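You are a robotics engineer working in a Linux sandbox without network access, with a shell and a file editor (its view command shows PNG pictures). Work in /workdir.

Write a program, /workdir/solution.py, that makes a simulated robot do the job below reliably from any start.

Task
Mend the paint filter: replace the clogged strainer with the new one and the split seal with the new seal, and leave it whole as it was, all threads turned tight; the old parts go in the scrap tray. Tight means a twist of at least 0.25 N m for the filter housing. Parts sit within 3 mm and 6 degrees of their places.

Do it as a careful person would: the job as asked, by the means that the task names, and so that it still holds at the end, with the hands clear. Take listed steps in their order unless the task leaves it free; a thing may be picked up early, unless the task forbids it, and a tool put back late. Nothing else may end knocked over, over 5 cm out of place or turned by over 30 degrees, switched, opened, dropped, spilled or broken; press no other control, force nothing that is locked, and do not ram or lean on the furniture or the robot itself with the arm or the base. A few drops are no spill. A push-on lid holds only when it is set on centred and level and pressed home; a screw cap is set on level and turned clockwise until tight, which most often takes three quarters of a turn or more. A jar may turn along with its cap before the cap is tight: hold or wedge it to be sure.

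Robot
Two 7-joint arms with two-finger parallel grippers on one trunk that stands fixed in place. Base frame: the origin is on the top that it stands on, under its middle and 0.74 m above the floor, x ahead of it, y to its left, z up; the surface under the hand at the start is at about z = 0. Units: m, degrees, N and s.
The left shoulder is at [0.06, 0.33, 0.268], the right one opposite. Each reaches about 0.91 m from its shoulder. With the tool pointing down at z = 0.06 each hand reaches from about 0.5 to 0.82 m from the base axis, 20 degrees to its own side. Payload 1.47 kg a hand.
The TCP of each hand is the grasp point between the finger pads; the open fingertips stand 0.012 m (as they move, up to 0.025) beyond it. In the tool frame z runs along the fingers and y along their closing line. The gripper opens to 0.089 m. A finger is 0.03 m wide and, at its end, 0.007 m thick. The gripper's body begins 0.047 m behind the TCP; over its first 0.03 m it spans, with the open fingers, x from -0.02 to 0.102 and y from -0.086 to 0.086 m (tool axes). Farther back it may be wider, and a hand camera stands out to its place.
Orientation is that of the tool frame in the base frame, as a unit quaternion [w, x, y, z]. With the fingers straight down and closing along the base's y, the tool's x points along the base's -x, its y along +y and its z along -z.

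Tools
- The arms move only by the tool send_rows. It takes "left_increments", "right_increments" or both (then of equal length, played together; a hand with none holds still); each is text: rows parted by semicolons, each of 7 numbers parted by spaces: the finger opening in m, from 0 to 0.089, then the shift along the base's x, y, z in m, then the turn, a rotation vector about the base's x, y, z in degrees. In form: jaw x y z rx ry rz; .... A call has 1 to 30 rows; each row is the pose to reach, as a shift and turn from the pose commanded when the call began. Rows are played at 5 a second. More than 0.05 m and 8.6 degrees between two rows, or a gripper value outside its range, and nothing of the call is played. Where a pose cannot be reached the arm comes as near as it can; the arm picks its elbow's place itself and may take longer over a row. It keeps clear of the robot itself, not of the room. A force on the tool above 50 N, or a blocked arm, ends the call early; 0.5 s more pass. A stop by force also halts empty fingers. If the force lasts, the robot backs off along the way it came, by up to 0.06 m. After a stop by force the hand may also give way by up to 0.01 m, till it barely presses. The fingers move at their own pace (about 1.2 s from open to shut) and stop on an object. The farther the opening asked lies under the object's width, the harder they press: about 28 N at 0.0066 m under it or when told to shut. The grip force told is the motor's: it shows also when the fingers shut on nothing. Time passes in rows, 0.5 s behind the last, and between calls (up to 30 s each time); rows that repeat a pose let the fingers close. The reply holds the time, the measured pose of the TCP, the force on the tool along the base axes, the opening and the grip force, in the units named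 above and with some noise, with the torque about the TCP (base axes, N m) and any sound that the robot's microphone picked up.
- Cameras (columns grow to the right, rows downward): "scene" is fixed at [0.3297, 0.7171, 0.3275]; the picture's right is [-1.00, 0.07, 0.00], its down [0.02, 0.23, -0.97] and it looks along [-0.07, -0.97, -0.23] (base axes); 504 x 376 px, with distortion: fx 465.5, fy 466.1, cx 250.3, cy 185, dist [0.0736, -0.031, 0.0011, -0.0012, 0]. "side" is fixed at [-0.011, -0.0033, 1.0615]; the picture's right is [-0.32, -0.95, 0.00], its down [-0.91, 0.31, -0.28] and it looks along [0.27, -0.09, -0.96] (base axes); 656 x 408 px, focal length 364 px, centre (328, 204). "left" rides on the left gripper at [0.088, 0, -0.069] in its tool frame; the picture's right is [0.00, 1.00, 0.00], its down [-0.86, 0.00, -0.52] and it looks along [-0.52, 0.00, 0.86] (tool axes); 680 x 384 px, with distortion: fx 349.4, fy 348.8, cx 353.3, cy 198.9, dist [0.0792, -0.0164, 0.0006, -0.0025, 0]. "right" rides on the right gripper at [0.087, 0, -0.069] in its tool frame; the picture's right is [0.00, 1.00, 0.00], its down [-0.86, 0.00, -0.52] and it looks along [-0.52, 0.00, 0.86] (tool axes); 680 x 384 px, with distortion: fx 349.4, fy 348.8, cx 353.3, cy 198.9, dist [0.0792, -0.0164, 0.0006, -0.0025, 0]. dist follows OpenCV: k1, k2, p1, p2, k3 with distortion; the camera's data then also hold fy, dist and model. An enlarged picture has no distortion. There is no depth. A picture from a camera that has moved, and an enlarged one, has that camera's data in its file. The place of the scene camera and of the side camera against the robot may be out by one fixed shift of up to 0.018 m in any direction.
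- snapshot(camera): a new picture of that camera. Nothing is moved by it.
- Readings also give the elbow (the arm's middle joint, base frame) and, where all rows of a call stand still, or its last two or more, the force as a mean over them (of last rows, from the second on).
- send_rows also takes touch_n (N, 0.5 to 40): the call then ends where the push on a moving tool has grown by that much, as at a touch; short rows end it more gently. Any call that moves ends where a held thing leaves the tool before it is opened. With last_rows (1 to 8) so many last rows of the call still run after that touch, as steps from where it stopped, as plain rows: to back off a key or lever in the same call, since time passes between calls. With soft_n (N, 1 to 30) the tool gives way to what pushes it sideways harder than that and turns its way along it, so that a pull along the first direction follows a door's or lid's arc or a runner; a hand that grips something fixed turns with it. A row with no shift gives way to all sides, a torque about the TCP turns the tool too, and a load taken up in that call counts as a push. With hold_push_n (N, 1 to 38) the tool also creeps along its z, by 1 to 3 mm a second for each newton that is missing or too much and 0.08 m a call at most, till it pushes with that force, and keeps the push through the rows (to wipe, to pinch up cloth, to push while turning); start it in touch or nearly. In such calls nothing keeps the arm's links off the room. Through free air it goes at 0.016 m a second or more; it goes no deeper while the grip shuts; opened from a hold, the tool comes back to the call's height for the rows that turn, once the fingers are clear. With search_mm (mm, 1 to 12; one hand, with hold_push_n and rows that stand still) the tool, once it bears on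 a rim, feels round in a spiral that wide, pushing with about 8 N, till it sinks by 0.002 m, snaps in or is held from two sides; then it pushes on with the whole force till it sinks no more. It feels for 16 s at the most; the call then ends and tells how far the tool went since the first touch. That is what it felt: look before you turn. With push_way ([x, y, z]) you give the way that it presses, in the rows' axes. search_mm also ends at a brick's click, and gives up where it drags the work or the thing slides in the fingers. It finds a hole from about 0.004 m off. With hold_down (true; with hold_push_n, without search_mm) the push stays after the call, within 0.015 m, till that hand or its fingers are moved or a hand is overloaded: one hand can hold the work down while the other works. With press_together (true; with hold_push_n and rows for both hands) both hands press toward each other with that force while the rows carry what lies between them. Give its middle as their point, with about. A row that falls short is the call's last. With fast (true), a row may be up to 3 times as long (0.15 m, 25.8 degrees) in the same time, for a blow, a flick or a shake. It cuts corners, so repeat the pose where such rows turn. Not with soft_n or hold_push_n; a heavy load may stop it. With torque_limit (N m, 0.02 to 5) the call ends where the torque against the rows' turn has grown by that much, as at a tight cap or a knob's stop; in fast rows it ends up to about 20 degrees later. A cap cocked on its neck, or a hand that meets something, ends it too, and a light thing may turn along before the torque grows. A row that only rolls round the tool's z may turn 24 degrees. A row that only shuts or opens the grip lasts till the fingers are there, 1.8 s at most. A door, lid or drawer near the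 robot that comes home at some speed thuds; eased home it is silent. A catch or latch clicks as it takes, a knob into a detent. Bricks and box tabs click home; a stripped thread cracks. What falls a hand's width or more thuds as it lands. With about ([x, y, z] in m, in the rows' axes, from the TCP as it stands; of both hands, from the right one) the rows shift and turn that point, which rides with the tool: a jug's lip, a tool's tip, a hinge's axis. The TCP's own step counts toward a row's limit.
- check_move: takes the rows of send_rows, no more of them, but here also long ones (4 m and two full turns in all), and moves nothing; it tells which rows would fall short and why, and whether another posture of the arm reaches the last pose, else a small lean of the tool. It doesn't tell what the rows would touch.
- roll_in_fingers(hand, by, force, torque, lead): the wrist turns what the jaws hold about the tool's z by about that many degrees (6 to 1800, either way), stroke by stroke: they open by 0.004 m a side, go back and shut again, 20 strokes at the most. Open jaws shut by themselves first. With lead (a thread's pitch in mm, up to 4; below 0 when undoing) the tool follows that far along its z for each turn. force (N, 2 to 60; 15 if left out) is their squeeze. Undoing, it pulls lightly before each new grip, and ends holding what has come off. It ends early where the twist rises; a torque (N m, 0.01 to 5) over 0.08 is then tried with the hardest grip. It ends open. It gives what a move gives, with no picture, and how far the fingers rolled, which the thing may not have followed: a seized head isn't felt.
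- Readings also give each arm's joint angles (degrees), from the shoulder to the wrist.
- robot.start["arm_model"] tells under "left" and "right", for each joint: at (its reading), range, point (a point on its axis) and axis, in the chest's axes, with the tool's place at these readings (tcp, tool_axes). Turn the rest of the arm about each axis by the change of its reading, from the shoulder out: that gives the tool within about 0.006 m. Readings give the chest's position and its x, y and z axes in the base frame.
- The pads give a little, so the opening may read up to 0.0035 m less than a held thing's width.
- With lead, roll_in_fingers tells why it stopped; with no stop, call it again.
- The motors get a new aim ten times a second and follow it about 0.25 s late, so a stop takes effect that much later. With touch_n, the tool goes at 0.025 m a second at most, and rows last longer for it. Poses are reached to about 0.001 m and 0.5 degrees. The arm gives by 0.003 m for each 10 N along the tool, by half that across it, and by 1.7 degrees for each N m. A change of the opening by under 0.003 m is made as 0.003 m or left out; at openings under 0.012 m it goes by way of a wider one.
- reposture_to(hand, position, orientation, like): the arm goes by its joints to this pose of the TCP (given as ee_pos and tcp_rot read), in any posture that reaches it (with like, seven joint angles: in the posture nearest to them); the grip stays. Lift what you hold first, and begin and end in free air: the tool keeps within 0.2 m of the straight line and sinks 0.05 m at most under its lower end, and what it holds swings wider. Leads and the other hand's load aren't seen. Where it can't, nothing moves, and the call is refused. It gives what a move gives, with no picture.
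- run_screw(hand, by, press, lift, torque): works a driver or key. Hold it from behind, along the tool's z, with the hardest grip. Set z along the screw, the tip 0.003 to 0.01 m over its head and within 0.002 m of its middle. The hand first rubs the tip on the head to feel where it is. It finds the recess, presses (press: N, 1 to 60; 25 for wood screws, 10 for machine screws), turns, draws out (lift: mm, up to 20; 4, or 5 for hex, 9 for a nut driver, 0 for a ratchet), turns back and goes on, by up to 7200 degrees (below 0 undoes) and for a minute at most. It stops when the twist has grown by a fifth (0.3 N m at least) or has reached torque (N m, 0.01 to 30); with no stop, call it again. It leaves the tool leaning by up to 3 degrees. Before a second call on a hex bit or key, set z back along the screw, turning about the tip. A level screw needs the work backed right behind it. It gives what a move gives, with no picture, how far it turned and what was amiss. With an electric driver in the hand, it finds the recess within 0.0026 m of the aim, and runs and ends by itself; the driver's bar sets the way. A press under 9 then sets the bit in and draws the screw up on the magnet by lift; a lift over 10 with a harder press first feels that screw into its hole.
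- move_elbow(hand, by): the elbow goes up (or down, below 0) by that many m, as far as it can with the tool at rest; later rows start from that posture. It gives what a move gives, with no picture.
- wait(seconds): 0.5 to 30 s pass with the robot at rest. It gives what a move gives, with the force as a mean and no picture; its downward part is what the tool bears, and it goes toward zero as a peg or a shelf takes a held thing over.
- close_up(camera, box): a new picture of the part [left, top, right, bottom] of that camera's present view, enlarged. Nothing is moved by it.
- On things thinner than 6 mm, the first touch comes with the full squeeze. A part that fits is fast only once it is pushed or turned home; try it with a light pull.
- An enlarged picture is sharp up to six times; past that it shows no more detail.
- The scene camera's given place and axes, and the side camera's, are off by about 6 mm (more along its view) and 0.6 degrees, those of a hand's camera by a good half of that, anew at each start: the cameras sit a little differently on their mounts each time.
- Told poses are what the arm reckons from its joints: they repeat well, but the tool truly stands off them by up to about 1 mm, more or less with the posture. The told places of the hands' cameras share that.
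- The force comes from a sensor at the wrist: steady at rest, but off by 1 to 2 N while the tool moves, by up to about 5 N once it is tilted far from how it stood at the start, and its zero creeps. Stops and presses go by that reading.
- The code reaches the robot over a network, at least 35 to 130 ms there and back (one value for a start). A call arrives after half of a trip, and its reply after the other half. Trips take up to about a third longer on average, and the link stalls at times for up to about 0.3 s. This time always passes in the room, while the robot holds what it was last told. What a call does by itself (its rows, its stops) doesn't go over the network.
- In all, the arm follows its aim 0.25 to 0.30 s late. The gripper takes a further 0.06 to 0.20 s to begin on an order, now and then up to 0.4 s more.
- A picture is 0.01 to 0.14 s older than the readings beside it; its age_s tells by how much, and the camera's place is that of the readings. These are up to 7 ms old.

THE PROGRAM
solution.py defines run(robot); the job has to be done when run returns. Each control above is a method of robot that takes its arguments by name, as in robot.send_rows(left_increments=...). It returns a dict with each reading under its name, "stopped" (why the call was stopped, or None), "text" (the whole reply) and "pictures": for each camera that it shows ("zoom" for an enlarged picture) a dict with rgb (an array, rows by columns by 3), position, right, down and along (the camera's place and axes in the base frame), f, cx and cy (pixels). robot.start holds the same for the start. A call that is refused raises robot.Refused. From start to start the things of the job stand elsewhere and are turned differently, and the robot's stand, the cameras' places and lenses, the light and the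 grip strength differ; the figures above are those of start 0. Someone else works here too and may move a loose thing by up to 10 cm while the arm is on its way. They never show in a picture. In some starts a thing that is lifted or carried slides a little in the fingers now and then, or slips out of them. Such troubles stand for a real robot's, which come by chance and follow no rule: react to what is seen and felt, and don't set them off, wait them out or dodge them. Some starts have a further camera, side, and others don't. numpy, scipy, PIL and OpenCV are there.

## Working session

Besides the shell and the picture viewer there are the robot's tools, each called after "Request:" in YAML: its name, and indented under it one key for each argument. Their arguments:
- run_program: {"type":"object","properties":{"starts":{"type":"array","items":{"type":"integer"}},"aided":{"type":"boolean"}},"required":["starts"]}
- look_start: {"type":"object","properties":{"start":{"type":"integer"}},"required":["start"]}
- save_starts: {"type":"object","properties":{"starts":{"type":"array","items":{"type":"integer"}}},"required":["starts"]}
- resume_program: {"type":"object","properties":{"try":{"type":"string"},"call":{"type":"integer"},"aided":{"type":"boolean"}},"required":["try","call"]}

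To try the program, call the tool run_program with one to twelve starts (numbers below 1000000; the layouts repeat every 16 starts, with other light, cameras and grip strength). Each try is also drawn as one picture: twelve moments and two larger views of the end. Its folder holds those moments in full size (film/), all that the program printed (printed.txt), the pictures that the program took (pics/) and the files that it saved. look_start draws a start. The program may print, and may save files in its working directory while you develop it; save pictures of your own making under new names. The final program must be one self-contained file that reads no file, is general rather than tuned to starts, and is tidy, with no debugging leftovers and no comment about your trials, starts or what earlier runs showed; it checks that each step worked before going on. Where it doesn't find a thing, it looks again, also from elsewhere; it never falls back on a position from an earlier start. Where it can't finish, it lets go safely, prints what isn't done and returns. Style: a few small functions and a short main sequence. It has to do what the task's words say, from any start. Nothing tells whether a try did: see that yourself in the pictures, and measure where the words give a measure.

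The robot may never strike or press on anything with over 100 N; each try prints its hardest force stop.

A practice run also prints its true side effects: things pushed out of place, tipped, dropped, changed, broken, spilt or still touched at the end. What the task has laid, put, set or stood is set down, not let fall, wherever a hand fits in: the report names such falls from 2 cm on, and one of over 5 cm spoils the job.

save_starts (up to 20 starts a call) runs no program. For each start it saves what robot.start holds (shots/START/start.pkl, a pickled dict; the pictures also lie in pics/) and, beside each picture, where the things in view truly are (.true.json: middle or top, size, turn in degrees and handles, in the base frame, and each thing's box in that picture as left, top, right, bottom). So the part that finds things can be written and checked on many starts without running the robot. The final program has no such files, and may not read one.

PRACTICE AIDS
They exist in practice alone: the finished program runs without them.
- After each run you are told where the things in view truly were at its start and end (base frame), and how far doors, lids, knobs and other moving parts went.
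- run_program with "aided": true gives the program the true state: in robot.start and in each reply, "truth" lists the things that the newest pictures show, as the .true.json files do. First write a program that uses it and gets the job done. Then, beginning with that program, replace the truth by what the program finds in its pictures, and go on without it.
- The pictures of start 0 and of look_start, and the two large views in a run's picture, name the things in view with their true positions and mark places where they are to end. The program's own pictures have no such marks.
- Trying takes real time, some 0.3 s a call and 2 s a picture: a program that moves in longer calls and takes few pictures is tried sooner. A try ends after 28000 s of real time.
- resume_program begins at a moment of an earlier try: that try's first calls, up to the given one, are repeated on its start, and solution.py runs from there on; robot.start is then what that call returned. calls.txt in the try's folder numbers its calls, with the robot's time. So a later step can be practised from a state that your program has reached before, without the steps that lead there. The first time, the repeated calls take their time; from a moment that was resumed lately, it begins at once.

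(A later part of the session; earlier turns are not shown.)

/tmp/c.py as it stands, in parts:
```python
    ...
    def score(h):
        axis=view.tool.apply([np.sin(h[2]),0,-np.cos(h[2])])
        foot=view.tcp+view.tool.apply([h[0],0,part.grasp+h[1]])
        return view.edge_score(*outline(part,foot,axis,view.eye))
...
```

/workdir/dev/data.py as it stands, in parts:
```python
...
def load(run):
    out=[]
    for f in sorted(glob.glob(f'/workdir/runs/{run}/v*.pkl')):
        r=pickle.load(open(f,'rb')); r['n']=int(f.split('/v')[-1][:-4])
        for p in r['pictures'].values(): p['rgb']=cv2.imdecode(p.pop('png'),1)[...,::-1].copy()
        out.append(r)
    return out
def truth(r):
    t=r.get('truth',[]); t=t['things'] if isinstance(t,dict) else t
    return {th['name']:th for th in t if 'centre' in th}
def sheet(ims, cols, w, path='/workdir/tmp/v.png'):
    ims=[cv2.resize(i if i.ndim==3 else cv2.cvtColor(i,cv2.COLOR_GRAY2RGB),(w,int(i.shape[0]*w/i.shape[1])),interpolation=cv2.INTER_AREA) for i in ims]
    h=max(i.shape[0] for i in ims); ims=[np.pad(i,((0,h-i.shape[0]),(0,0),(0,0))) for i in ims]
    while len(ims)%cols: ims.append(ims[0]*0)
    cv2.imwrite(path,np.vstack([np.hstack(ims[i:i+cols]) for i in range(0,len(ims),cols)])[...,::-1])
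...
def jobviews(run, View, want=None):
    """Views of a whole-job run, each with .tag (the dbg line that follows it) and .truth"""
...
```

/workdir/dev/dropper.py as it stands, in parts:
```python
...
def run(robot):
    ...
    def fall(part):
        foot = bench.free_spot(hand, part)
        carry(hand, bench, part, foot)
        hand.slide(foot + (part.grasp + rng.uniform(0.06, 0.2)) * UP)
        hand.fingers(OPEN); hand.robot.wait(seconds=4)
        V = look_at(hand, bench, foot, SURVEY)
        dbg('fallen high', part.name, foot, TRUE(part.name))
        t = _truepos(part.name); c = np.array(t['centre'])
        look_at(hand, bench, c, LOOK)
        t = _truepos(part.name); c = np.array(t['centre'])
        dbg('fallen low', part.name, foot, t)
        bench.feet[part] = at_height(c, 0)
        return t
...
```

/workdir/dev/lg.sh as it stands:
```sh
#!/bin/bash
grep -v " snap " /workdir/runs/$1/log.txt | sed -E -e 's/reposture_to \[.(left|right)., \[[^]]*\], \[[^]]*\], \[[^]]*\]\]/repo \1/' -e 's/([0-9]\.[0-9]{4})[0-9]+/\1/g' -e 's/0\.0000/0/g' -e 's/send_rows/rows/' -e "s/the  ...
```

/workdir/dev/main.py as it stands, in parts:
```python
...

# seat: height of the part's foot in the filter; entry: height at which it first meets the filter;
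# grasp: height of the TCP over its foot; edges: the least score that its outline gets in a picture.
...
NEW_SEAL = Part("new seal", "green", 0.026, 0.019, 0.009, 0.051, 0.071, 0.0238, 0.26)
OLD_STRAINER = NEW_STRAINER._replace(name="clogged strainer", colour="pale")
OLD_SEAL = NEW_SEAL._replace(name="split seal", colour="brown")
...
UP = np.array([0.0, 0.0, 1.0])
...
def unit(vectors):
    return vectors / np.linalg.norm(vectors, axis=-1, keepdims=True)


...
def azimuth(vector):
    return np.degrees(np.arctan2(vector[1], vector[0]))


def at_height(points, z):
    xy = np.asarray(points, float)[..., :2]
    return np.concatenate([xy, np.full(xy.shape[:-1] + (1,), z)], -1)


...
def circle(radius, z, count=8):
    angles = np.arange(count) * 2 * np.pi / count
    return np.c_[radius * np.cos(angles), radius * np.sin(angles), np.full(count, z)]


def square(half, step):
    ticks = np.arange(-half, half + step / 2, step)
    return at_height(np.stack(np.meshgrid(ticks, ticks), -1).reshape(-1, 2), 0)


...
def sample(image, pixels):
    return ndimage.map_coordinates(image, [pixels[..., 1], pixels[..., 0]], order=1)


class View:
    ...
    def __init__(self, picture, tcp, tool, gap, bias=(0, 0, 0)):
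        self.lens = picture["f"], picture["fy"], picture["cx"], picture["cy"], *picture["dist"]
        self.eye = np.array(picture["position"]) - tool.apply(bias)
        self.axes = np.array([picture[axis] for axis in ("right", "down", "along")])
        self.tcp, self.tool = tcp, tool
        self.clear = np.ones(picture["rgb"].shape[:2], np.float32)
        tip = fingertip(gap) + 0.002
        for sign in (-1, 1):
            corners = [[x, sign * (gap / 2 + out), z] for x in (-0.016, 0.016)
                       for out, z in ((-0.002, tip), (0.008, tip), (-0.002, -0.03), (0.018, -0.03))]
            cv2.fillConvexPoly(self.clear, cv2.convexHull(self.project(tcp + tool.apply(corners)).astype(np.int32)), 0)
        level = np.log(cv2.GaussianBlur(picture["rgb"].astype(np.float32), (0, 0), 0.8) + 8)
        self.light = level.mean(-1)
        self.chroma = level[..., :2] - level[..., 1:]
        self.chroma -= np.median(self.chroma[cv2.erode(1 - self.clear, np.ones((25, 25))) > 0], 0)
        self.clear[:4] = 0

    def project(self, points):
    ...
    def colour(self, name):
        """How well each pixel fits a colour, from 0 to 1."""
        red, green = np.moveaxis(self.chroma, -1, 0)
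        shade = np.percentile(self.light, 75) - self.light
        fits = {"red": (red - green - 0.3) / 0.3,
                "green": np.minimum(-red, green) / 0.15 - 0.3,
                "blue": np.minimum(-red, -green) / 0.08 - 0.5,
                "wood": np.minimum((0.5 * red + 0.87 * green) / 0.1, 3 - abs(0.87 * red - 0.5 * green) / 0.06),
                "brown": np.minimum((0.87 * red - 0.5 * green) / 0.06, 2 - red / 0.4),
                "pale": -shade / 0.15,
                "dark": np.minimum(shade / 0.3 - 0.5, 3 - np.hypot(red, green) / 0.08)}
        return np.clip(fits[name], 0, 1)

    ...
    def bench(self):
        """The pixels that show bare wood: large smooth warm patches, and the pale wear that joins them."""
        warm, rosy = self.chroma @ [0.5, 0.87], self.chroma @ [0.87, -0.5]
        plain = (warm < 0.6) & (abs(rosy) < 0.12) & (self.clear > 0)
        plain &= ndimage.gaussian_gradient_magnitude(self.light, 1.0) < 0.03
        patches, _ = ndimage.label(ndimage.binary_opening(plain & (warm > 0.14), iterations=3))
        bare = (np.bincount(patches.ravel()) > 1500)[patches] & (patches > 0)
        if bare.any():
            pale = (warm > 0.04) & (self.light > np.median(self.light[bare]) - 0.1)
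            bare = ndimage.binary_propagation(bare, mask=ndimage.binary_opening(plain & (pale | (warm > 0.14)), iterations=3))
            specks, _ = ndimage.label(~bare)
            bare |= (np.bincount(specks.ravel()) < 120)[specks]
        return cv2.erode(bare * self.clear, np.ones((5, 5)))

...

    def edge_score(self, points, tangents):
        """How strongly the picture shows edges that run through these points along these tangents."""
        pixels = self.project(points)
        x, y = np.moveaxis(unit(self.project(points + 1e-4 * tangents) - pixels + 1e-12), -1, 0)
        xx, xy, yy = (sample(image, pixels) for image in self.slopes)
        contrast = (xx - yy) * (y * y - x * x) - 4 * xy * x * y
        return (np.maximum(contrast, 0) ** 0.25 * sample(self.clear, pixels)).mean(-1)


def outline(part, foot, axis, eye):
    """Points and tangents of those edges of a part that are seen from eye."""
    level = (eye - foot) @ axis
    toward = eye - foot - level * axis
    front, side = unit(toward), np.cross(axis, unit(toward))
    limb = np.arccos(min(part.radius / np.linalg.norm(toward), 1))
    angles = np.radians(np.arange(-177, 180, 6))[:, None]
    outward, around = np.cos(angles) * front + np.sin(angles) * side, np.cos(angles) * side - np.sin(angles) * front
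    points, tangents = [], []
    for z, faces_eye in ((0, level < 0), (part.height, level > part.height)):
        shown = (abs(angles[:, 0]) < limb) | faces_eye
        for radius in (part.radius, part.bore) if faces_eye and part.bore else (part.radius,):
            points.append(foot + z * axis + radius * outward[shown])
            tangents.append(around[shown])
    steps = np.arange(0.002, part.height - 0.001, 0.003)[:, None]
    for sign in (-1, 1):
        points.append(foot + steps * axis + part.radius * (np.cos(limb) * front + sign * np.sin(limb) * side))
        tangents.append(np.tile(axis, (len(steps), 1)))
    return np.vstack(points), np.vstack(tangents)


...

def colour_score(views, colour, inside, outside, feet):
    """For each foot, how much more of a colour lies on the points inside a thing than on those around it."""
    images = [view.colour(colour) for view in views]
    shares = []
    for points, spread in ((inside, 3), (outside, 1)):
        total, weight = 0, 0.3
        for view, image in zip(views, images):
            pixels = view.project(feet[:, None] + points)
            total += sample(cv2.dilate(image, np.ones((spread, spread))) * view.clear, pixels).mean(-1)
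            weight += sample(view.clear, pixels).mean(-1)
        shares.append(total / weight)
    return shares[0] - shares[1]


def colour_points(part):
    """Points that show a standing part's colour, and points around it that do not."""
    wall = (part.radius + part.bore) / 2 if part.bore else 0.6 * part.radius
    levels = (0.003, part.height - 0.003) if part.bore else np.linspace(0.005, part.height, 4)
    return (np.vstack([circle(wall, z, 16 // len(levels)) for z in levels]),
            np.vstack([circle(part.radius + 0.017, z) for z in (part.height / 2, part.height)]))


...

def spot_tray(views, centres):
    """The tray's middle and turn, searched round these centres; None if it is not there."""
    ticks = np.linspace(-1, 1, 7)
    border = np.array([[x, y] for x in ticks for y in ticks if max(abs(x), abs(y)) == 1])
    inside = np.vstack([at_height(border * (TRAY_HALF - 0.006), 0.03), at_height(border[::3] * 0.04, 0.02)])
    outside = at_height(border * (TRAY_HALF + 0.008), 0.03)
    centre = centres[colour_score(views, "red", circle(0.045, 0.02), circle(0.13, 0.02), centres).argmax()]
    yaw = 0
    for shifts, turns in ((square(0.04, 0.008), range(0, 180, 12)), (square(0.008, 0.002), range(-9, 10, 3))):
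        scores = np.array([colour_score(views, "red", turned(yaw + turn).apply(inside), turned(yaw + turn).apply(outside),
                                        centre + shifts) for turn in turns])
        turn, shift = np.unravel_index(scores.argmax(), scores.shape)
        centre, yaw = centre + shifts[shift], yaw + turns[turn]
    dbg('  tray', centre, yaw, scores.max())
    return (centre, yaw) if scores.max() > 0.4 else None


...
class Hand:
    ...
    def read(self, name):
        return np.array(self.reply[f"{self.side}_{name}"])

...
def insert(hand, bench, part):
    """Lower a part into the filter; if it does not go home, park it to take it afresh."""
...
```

View /workdir/tmp/v.png

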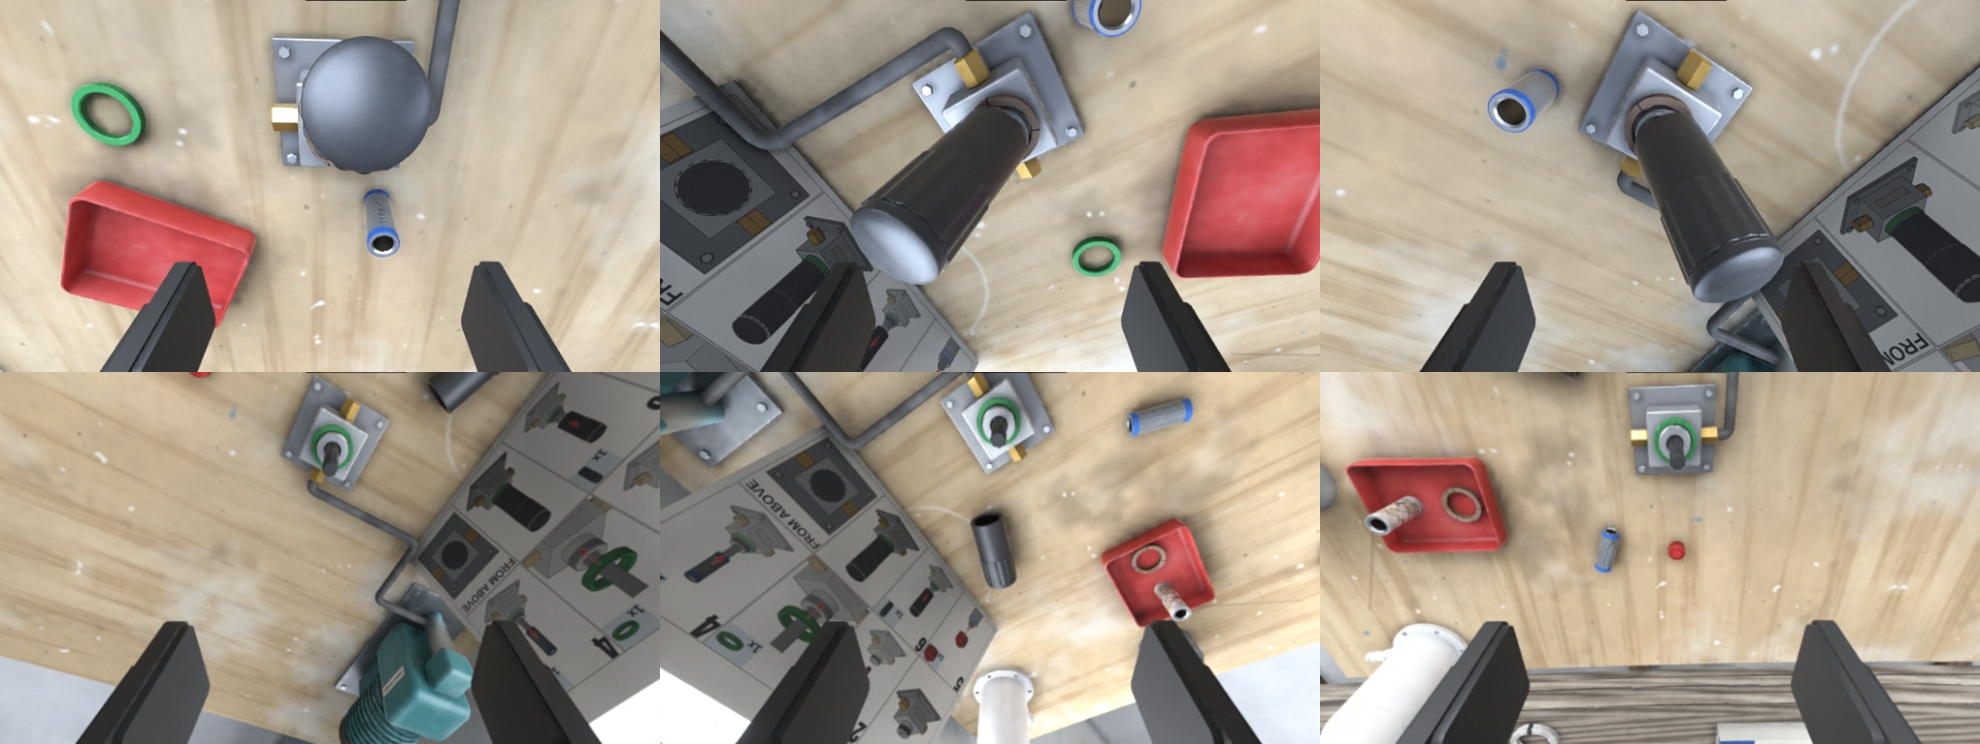

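```bash
cd /workdir; python3 - <<'E'
import sys; sys.path.insert(0,'/workdir/dev')
from data import *
prev=None
for r in load('018_start46'):
    t=truth(r).get('filter housing')
    if t and (t['centre'],t['tilt'])!=prev: prev=(t['centre'],t['tilt']); print(r['n'],prev)
E
dev/lg.sh 018_start46 | sed -n '/grasp housing/,/grasp retainer/p' | cut -c1-250
```

```text
0 ([0.52, 0.05, 0.117], 0)
97 ([0.362, 0.158, 0.025], 90)
.. grasp housing True off [ 0.2 -0.6  0. ] F [2.6459 3.1084 0.1928]
#58 t=148.4 roll_in_fingers ['left', -900, np.float64(-1.5), 30] p=[0.52, 0.0501, 0.1524] F=[-0.6, 0.1, -0.4] Tz=-0.01 gap=0.0739 g=0.0 q=[39, 17, -9, 108, 3, 55, 158] fingers rolled: -651.0 | strokes: 6
#59 t=212.1 roll_in_fingers ['left', -900, np.float64(-1.5), 30] p=[0.52, 0.051, 0.1587] F=[-0.1, 0.8, -3.2] Tz=-0.01 gap=0.0487 g=28.1 q=[37, 17, -7, 107, 3, 56, 158] fingers rolled: -720.0 | strokes: 5 | it has come off its thread and is still held
#60 t=213.4 rows ['0 0 0 0 0 0 0 /3'] p=[0.5199, 0.051, 0.1585] F=[-0.2, 0.8, -2.9] Tz=-0.01 gap=0.0487 g=27.2 q=[37, 17, -7, 107, 3, 56, 158] 
#61 t=215.7 rows ['0 0 0 0.0120 0.2118 -0.3546 -0.0002 /8', 10] p=[0.5202, 0.0508, 0.1715] F=[-0.4, 1.1, -3.4] Tz=-0.01 gap=0.0487 g=27.6 q=[38, 16, -7, 106, 2, 58, 159] 
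..   spot housing [0.355 0.07 ] 0.1
#62 t=218.9 rows ['0 0 0 0.1185 -0.1034 0.0492 -0.0002 /13'] p=[0.5197, 0.0504, 0.2899] F=[-0.3, 0.8, -3.0] Tz=-0.01 gap=0.0487 g=27.3 q=[37, 12, -7, 92, 1, 76, 159] 
..   twists housing [(160, 0.0), (150, 0.0), (140, 0.0)]
#63 t=221.3 repo left p=[0.3558, 0.0701, 0.2897] F=[0.1, 1.1, -2.9] Tz=-0.01 gap=0.0487 g=27.4 q=[42, -16, 0, 124, 0, 73, 160] 
#64 t=227.7 rows ['0 -0.0008 -0.0001 -0.1397 -0.0985 0.0585 -0.0536 /28', 4] p=[0.3551, 0.07, 0.1502] F=[0.0, 1.1, -3.1] Tz=-0.01 gap=0.0487 g=27.2 q=[40, -8, 1, 140, 0, 49, 160] 
#65 t=230.4 rows ['0 -0.0001 0 -0.0402 -0.0400 0.1570 -0.0536 /10', 4] p=[0.3552, 0.0697, 0.1102] F=[-0.3, 0.8, -3.3] Tz=-0.01 gap=0.0487 g=27.5 q=[40, -4, 1, 142, 1, 41, 159] 
#66 t=234.1 rows ['0 -0.0002 0.0003 -0.0262 0.2370 -0.2739 0.0448 /19', 3] p=[0.3543, 0.0702, 0.0903] F=[-0.5, 1.0, -2.8] Tz=-0.01 gap=0.0487 g=26.8 q=[40, -1, 2, 144, 0, 37, 160] stopped in row 16 (left hand): TOUCH
.. touch housing 0.3
#67 t=235.8 rows ['0.0660 0 0 0 0 0 0 /3'] p=[0.3543, 0.07, 0.089] F=[-0.8, 0.8, -2.9] Tz=0.0 gap=0.0661 g=0.0 q=[40, -1, 2, 144, 0, 37, 160] 
#68 t=239.5 rows ['0.0660 0 0 0.1310 -0 -0 -0.0536 /15'] p=[0.3546, 0.0703, 0.2203] F=[0.0, 1.2, -3.1] Tz=-0.01 gap=0.0661 g=0.1 q=[39, -14, 3, 133, 1, 61, 159] 
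.. let go housing True [0.3543 0.0702 0.    ]
..   twists retainer [(130, 0.252), (40, 0.253), (-50, 0.254)]
#69 t=241.8 repo left p=[0.5202, 0.0508, 0.2201] F=[-0.5, 0.9, -0.4] Tz=-0.01 gap=0.0664 g=0.0 q=[33, 14, -2, 101, 0, 65, 130] 
#70 t=242.8 rows ['0.0440 0.0007 0.0001 -0.0001 0.0124 -0.1616 0.2043 /2'] p=[0.521, 0.0517, 0.22] F=[-0.3, 0.8, -0.4] Tz=0.0 gap=0.0444 g=0.0 q=[33, 14, -2, 101, 1, 65, 130] 
#71 t=245.5 rows ['0.0440 -0.0001 -0.0008 -0.0440 0.0124 -0.1615 -0.4419 /10', 6] p=[0.5206, 0.0503, 0.1758] F=[-0.3, 0.7, -0.3] Tz=-0.01 gap=0.0444 g=0.1 q=[33, 16, -2, 106, 0, 58, 130] 
#72 t=247.9 rows ['0.0440 0.0003 0.0006 -0.0078 -0.0373 0.4848 0.2043 /5', 6] p=[0.5214, 0.0509, 0.1678] F=[-0.3, 0.7, -0.1] Tz=-0.01 gap=0.0444 g=0.0 q=[33, 16, -2, 106, 1, 58, 129] 
#73 t=249.8 rows ['0 0 0 0 0 0 0 /3'] p=[0.5214, 0.0509, 0.1678] F=[-0.2, 0.6, 0.0] Tz=-0.01 gap=0.0275 g=27.4 q=[33, 16, -2, 106, 1, 58, 129] 
.. grasp retainer True off [ 0.5 -0.  -0.2] F [ 0.6232 -0.108   0.0015]
```

```bash
cd /workdir; ls runs/018_start46/film; sed -n 60,72p runs/018_start46/calls.txt | cut -c1-150; for r in runs/01[68]_*; do echo $r; dev/lg.sh ${r#runs/} | grep -B4 -m1 "let go housing" | grep -oE "p=.*g=[0-9.]*|touch.*" | tr '\n' ';' | sed -E 's/p=\[[^,]*, [^,]*, /z=/g; s/F=\[[^,]*, [^,]*, /Fz=/g; s/Tz=[^ ]*//g'; echo; done
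```

```text
00_0s.png
01_17s.png
02_38s.png
03_66s.png
04_84s.png
05_228s.png
06_294s.png
07_350s.png
08_413s.png
09_488s.png
10_577s.png
11_643s.png
60 213.4 s send_rows
61 215.7 s send_rows
62 218.9 s send_rows
63 221.3 s reposture_to
64 227.7 s send_rows
65 230.4 s send_rows
66 234.1 s send_rows
67 235.8 s send_rows
68 239.5 s send_rows
69 241.8 s reposture_to
70 242.8 s send_rows
71 245.5 s send_rows
72 247.9 s send_rows
runs/016_start14
z=0.0908] Fz=-2.3]  gap=0.0491 g=27.2;touch housing 0.8;z=0.0907] Fz=0.3]  gap=0.0664 g=0.0;z=0.2196] Fz=-0.1]  gap=0.0664 g=0.0;
runs/016_start2
z=0.0901] Fz=-2.9]  gap=0.0497 g=27.6;touch housing 0.1;z=0.09] Fz=-0.4]  gap=0.0663 g=0.0;z=0.2202] Fz=-0.5]  gap=0.0663 g=0.1;
runs/018_start32
z=0.0954] Fz=-2.3]  gap=0.0495 g=27.5;touch housing 5.4;z=0.0953] Fz=-0.2]  gap=0.0663 g=0.0;z=0.2202] Fz=-0.4]  gap=0.0663 g=0.0;
runs/018_start33
z=0.0965] Fz=-2.1]  gap=0.05 g=27.9;touch housing 6.5;z=0.0964] Fz=0.1]  gap=0.0656 g=0.1;z=0.2202] Fz=0.2]  gap=0.0656 g=0.0;
runs/018_start34
z=0.09] Fz=-2.3]  gap=0.0483 g=27.2;touch housing 0.0;z=0.09] Fz=0.3]  gap=0.0659 g=0.0;z=0.2201] Fz=-0.1]  gap=0.0659 g=0.0;
runs/018_start36
z=0.0913] Fz=-2.5]  gap=0.0496 g=27.4;touch housing 1.3;z=0.0912] Fz=-0.1]  gap=0.0664 g=0.1;z=0.2201] Fz=0.0]  gap=0.0664 g=0.1;
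runs/018_start37
z=0.0904] Fz=-2.5]  gap=0.0489 g=26.7;touch housing 0.4;z=0.0904] Fz=0.3]  gap=0.0663 g=0.0;z=0.2204] Fz=0.4]  gap=0.0663 g=0.0;
runs/018_start38
z=0.0913] Fz=-2.2]  gap=0.0492 g=27.1;touch housing 1.3;z=0.0912] Fz=0.0]  gap=0.0665 g=0.1;z=0.2204] Fz=-0.5]  gap=0.0665 g=0.1;
runs/018_start39
z=0.0908] Fz=-2.9]  gap=0.0485 g=27.3;touch housing 0.8;z=0.0911] Fz=-0.3]  gap=0.0665 g=0.0;z=0.2199] Fz=-0.2]  gap=0.0665 g=0.0;
runs/018_start43
z=0.09] Fz=-2.3]  gap=0.0485 g=24.5;touch housing 0.0;z=0.0899] Fz=-0.2]  gap=0.0659 g=0.1;z=0.2201] Fz=-0.2]  gap=0.0659 g=0.1;
runs/018_start44
z=0.0943] Fz=-2.2]  gap=0.0492 g=26.4;touch housing 4.3;z=0.0943] Fz=0.5]  gap=0.066 g=0.1;z=0.22] Fz=0.0]  gap=0.066 g=0.1;
runs/018_start45
z=0.1668] Fz=0.0]  gap=0.0 g=21.2;z=0.2898] Fz=-0.1]  gap=0.0 g=21.0;z=0.2896] Fz=0.0]  gap=0.0656 g=0.0;
runs/018_start46
z=0.0903] Fz=-2.8]  gap=0.0487 g=26.8;touch housing 0.3;z=0.089] Fz=-2.9]  gap=0.0661 g=0.0;z=0.2203] Fz=-3.1]  gap=0.0661 g=0.1;
runs/018_start47
z=0.0925] Fz=-2.4]  gap=0.0488 g=27.5;touch housing 2.5;z=0.0924] Fz=0.2]  gap=0.0655 g=0.0;z=0.22] Fz=0.0]  gap=0.0655 g=0.0;
```

```bash
cd /workdir; python3 - <<'E'
import sys; sys.path.insert(0,'/workdir/dev')
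from data import *
ims=[cv2.imread(f'/workdir/runs/018_start46/film/{n}.png')[...,::-1] for n in ('05_228s','06_294s')]
print(ims[0].shape); sheet(ims,2,900)
E
grep -E "^#(66|67|68|69) " runs/018_start46/log.txt | sed -E 's/.*q=//' | cut -c1-400
```

```text
(400, 640, 3)
[40, -1, 2, 144, 0, 37, 160] stopped in row 16 (left hand): the force on the tool changed by as much as was asked; the commanded pose now lies on the row's line, as far along as the tool got
[40, -1, 2, 144, 0, 37, 160] 
[39, -14, 3, 133, 1, 61, 159] 
[33, 14, -2, 101, 0, 65, 130] 
```

View /workdir/tmp/v.png

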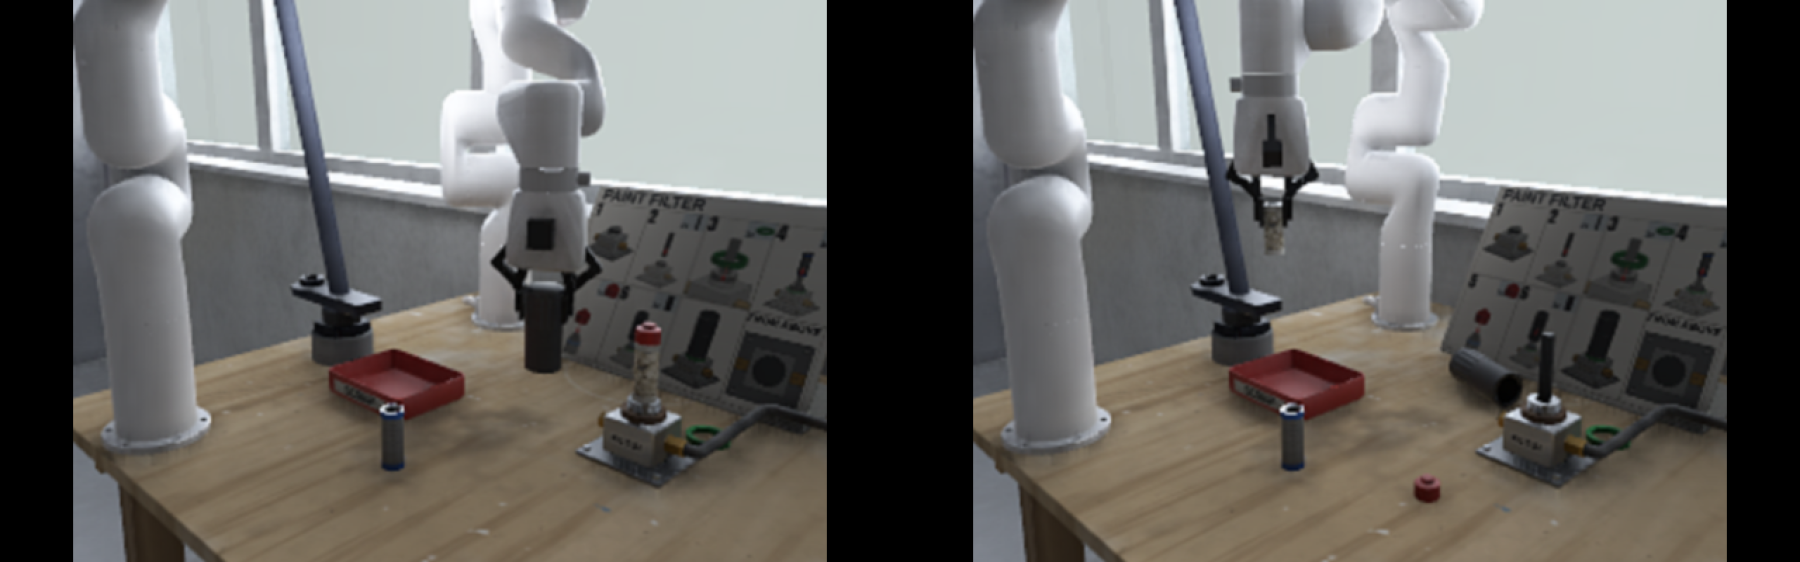

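```bash
cd /workdir; cp dev/main.py dev/main_v2.py; python3 - <<'E'
s=open('dev/main.py').read()
def rep(a,b):
    global s
    assert s.count(a)==1,(s.count(a),a)
    s=s.replace(a,b)
def between(a,b,new):
    global s
    i=s.index(a); j=s.index(b,i); s=s[:i]+new+s[j:]
between('# seat: height','OLD_STRAINER =','''# knob: radius and height of what stands on the closed top of a cap; seat: height of the part's foot in the filter;
# entry: height at which it first meets the filter; grasp: height of the TCP over its foot;
# edges: the least score that its outline gets in a picture.
Part = namedtuple("Part", "name colour radius bore height knob seat entry grasp edges")
HOUSING = Part("housing", "dark", 0.025, 0.019, 0.110, (0.018, 0.0035), 0.060, 0.071, 0.090, 0.2)
RETAINER = Part("retainer", "red", 0.014, 0.009, 0.016, (0.0065, 0.006), 0.141, 0.151, 0.027, 0.3)
CORE = Part("core", "dark", 0.008, 0, 0.094, None, 0.056, 0.071, 0.090, 0.26)
NEW_STRAINER = Part("new strainer", "blue", 0.013, 0.0088, 0.070, None, 0.071, 0.151, 0.064, 0.26)
NEW_SEAL = Part("new seal", "green", 0.026, 0.019, 0.009, None, 0.051, 0.071, 0.0238, 0.26)
''')
rep('''    def edge_score(self, points, tangents):''','''    def edge_score(self, points, tangents, shown):''')
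rep('''        return (np.maximum(contrast, 0) ** 0.25 * sample(self.clear, pixels)).mean(-1)''',
'''        return (np.maximum(contrast, 0) ** 0.25 * sample(self.clear, pixels) * shown).sum(-1) / shown.sum(-1)''')
between('def outline(','def colour_score','''def frames(axes, toward):
    """For each axis, the rows of a frame that has it as z and has x leaning toward a direction."""
    side = unit(np.cross(axes, toward))
    return np.stack(np.broadcast_arrays(np.cross(side, axes), side, axes), -2)


def outline(part, feet, axes, eye):
    """For each pose of a part: points on its edges, their tangents, and which of them are seen from eye."""
    frame = frames(axes, eye - feet)
    distance, _, level = np.einsum("nij,nj->in", frame, eye - feet)[..., None]
    cylinders = [(part.radius, 0, part.height, True)]
    if part.knob:
        cylinders.append((part.knob[0], part.height, part.height + part.knob[1], level > -0.3 * distance))
    edges = []
    for radius, low, high, shown in cylinders:
        limb = np.minimum(radius / distance, 1)
        for z, faces_eye in ((low, level < 0), (high, level > high)):
            rim = circle(radius, z, int(1800 * radius) + 8)
            edges.append((rim, np.cross(UP, rim) / radius, shown & (faces_eye | (rim[:, 0] > radius * limb))))
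        steps = np.arange(low + 0.002, high - 0.001, 0.003)
        for across in (-np.sqrt(1 - limb ** 2), np.sqrt(1 - limb ** 2)):
            edges.append((np.stack(np.broadcast_arrays(radius * limb, radius * across, steps), -1), UP, shown & (limb < 1)))
    for z, faces_eye in ((0, level < 0), (part.height, level > part.height))[:bool(part.bore) * (1 if part.knob else 2)]:
        rim = circle(part.bore, z, int(1800 * part.bore) + 8)
        edges.append((rim, np.cross(UP, rim) / part.bore, faces_eye))
    edges = [np.broadcast_arrays(points, tangents, shown[..., None]) for points, tangents, shown in edges]
    points, tangents, shown = (np.concatenate(column, 1) for column in zip(*edges))
    return feet[:, None] + points @ frame, tangents @ frame, shown[..., 0]


def fit_outline(view, part, foot, reach):
    """Slide the outline of a standing part onto the picture's edges; gives its foot and the score."""
    for shifts in (square(reach, 0.001), square(0.001, 0.0002)):
        scores = view.edge_score(*outline(part, foot + shifts, UP, view.eye))
        foot = foot + shifts[scores.argmax()]
    return foot, scores.max()


''')
rep('''    wall = (part.radius + part.bore) / 2 if part.bore else 0.6 * part.radius
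    levels = (0.003, part.height - 0.003) if part.bore else np.linspace(0.005, part.height, 4)
''','''    tube = part.bore and not part.knob
    wall = (part.radius + part.bore) / 2 if tube else 0.6 * part.radius
    levels = (0.003, part.height - 0.003) if tube else np.linspace(0.003, part.height - 0.002, 4)
''')
rep('''def spot_tray(''','''def resting(part, middles, axes):
    """The feet of a part that rests on the bench with its middle over these points and with these axes."""
    corners = [(part.radius, 0), (part.radius, part.height)]
    if part.knob:
        corners.append((part.knob[0], part.height + part.knob[1]))
    rise = axes[..., 2]
    depth = np.max([radius * np.sqrt(1 - rise ** 2) - z * rise for radius, z in corners], 0)
    return at_height(middles - axes * part.height / 2, 0) + depth[..., None] * UP


def find_pose(views, part, places):
    """The foot and axis of a part that may lie any way up: the best of a swarm of guesses that closes in."""
    random = np.random.default_rng(0)
    inside, _ = colour_points(part)
    images = [view.colour(part.colour) * view.clear for view in views]
    axes = unit(random.normal(size=(40000, 3)) * random.choice([[1, 1, 1], [1, 1, 0.01], [0.01, 0.01, 1]], 40000, p=[0.45, 0.45, 0.1]))
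    middles = resting(part, random.choice(places, 40000), axes) + axes * part.height / 2
    for spread, kept, brood in ((0.004, 400, 25), (0.002, 600, 5), (0.002, 100, 20), (0.0015, 50, 30), (0.001, 20, 50), (0.0005, 10, 50), (0, 1, 1)):
        feet = middles - axes * part.height / 2
        points = feet[:, None] + inside @ frames(axes, UP + 0.01)
        pixels = [view.project(points) for view in views]
        seen = np.array([sample(view.clear, at).mean(-1) for view, at in zip(views, pixels)])
        colour = sum(sample(image, at).mean(-1) for image, at in zip(images, pixels)) / (seen.sum(0) + 0.3)
        edges = 1 if len(axes) > 5000 else sum(view.edge_score(*outline(part, feet, axes, view.eye)) for view in views) / (seen.sum(0) + 0.3)
        order = np.argsort(-colour * edges ** 2)[:kept]
        best = np.repeat(order, brood)
        middles = middles[best] + random.normal(0, spread, (len(best), 3))
        axes = unit(axes[best] + random.normal(0, spread / max(part.height / 2, part.radius), (len(best), 3)))
    return middles[0] - axes[0] * part.height / 2, axes[0], colour[best[0]], edges[best[0]]


def spot_tray(''')
rep('''                "pale": -shade / 0.15,''','''                "pale": np.minimum(ndimage.gaussian_filter(self.steepness, 2) / 0.02 - 1, 2 - shade / 0.2),''')
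rep('''        plain &= ndimage.gaussian_gradient_magnitude(self.light, 1.0) < 0.03''','''        plain &= self.steepness < 0.03''')
rep('''        self.chroma = level''','''        self.steepness = ndimage.gaussian_gradient_magnitude(self.light, 1.0)
        self.chroma = level''')
open('dev/main.py','w').write(s)
E
cat > /tmp/n.py <<'E'
import sys,time,types; sys.path.insert(0,'/workdir/dev')
from data import *
import main; from main import *
main.dbg=lambda *a:None
P={p.name:p for p in (HOUSING,RETAINER,CORE,NEW_STRAINER,NEW_SEAL,OLD_STRAINER,OLD_SEAL)}
ims=[]
for run in sorted(glob.glob('/workdir/runs/017_*')):
    run=run.split('/')[-1]
    V=jobviews(run,View,'fallen low'); seen=set()
    for v in V:
        if v.tag in seen: continue
        seen.add(v.tag)
        t=eval(v.tag[v.tag.index('{'):]); part=P[t['name'].replace('filter ','')]; c=np.array(t['centre'])
        if t['name'] not in {('filter '+k if k in('housing','core','retainer') else k) for k in v.truth} or c[2]<0 or (sys.argv[1:] and part.name not in sys.argv): continue
        U=[u for u in V if u.tag==v.tag]; t0=time.time()
        foot,axis,col,ed=find_pose(U,part,c+square(0.05,0.003))
        H=part.height+(part.knob[1] if part.knob else 0)
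        print(run[-7:],part.name.ljust(17),'true tilt',t['tilt'],'yaw',t['yaw'],'| tilt',round(np.degrees(np.arccos(axis[2]))),'az',round(azimuth(axis)),'err',np.round((foot+axis*H/2-c)*1000,1),round(col,2),round(ed,2),round(time.time()-t0,1))
        u=U[0]; h=190 if part.height>0.05 else 90; p=u.project(c); k=200/h
        im=cv2.resize(cv2.getRectSubPix(u.rgb,(h,h),tuple(map(float,p))),(200,200),interpolation=cv2.INTER_CUBIC)
        pts,_,sh=outline(part,foot[None],axis[None],u.eye)
        for q in (u.project(pts[sh])-p)*k+99.5: cv2.circle(im,(int(round(q[0])),int(round(q[1]))),1,(0,255,0),-1)
        ims.append(im)
sheet(ims,9,200)
E
python3 /tmp/n.py
```

```text
start17 housing           true tilt 90 yaw 48.0 | tilt 90 az -42 err [-0.9  0.3  0.5] 0.9 0.28 2.0
start17 retainer          true tilt 90 yaw -46.0 | tilt 93 az 44 err [-1.3  0.4  1. ] 0.91 0.37 1.0
start17 clogged strainer  true tilt 90 yaw -93.0 | tilt 89 az -2 err [-0.7  1.1  2.6] 0.51 0.29 1.2
start17 core              true tilt 0 yaw -21.0 | tilt 0 az -121 err [-1.1  0.4 -2.8] 0.91 0.35 0.8
start17 core              true tilt 0 yaw -34.0 | tilt 180 az -103 err [-1.3  0.1 -3.7] 0.91 0.35 0.9
start17 split seal        true tilt 0 yaw -36.0 | tilt 4 az 128 err [-1.2  0.7  0.9] 0.89 0.27 1.3
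start24 housing           true tilt 90 yaw 119.0 | tilt 89 az -151 err [ 0.3 -0.3 -0.9] 0.89 0.26 1.9
start24 retainer          true tilt 180 yaw 68.0 | tilt 176 az 117 err [ 0.3  0.5 -1.3] 0.91 0.42 1.0
start24 clogged strainer  true tilt 90 yaw 141.0 | tilt 90 az 51 err [ 0.3 -0.3  1.9] 0.76 0.32 1.1
start24 core              true tilt 0 yaw -73.0 | tilt 0 az 3 err [-0.6 -0.3 -2.5] 0.91 0.32 0.9
start24 core              true tilt 0 yaw -81.0 | tilt 180 az 77 err [ 0.2 -0.8 -2.6] 0.91 0.33 0.9
start24 core              true tilt 0 yaw -81.0 | tilt 180 az 174 err [ 0.2 -0.3 -3.9] 0.91 0.32 0.9
start24 split seal        true tilt 0 yaw -29.0 | tilt 176 az 107 err [ 0.5  0.5 -1.4] 0.77 0.26 1.3
start24 new strainer      true tilt 90 yaw -149.0 | tilt 91 az 120 err [ 0.7 -0.8  1.6] 0.84 0.33 1.1
start25 housing           true tilt 90 yaw -47.0 | tilt 85 az -139 err [-0.3 -2.   0.9] 0.81 0.25 2.0
start25 retainer          true tilt 140 yaw -6.0 | tilt 161 az 38 err [ 0.3 -5.3  4.4] 0.89 0.34 1.1
start25 clogged strainer  true tilt 0 yaw -33.0 | tilt 0 az 70 err [-0.4 -0.4  3.5] 0.73 0.34 1.2
start25 clogged strainer  true tilt 90 yaw 15.0 | tilt 89 az -75 err [-0.3 -1.4  6.8] 0.78 0.31 1.2
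start25 core              true tilt 90 yaw 36.0 | tilt 88 az -55 err [ 1.7 -3.1  5.4] 0.91 0.32 0.9
start25 split seal        true tilt 0 yaw -12.0 | tilt 8 az 118 err [ 0.3 -0.9  3.2] 0.79 0.27 1.4
start25 new strainer      true tilt 90 yaw 139.0 | tilt 90 az 48 err [-0.2  0.8  5.3] 0.77 0.36 1.1
start27 housing           true tilt 90 yaw 17.0 | tilt 90 az -73 err [ 1.1 -0.9 -1.5] 0.91 0.28 2.3
start27 retainer          true tilt 180 yaw -74.0 | tilt 178 az -143 err [ 0.1 -0.5 -2.1] 0.9 0.41 1.1
start27 clogged strainer  true tilt 90 yaw 81.0 | tilt 90 az 171 err [ 0.7 -0.6  1.2] 0.71 0.34 1.2
start27 core              true tilt 0 yaw -41.0 | tilt 179 az -112 err [ 1.4 -0.4 -2.9] 0.91 0.33 0.9
start27 split seal        true tilt 0 yaw -104.0 | tilt 178 az -53 err [ 1.  -0.6 -1.5] 0.87 0.27 1.4
start27 new strainer      true tilt 90 yaw 145.0 | tilt 82 az -126 err [ 1.3 -1.7  1.9] 0.84 0.34 1.2
start29 housing           true tilt 90 yaw 38.0 | tilt 91 az -52 err [ 1.2 -2.6 -0.5] 0.91 0.28 2.1
start29 retainer          true tilt 90 yaw -49.0 | tilt 91 az -139 err [-0.2  0.1 -0.6] 0.91 0.36 1.1
start29 clogged strainer  true tilt 90 yaw -104.0 | tilt 92 az -14 err [-0.8 -1.3 -1. ] 0.45 0.27 1.2
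start29 core              true tilt 90 yaw 132.0 | tilt 89 az -138 err [-0.8 -0.3 -1.6] 0.91 0.33 0.9
start29 split seal        true tilt 0 yaw -8.0 | tilt 177 az -71 err [ 0.4 -0.5 -2. ] 0.8 0.27 1.5
start29 new strainer      true tilt 90 yaw -3.0 | tilt 89 az 87 err [-1.  -0.9  1.5] 0.89 0.37 1.2
start31 housing           true tilt 90 yaw -51.0 | tilt 91 az -142 err [ 0.  -0.7  0.1] 0.85 0.26 2.1
start31 retainer          true tilt 89 yaw -50.0 | tilt 83 az 38 err [8.1 4.6 0.1] 0.78 0.26 1.1
start31 clogged strainer  true tilt 90 yaw 84.0 | tilt 92 az 173 err [1.6 0.2 1.6] 0.58 0.29 1.2
start31 core              true tilt 90 yaw -11.0 | tilt 90 az 79 err [ 0.5 -0.8 -2.8] 0.89 0.36 0.9
```

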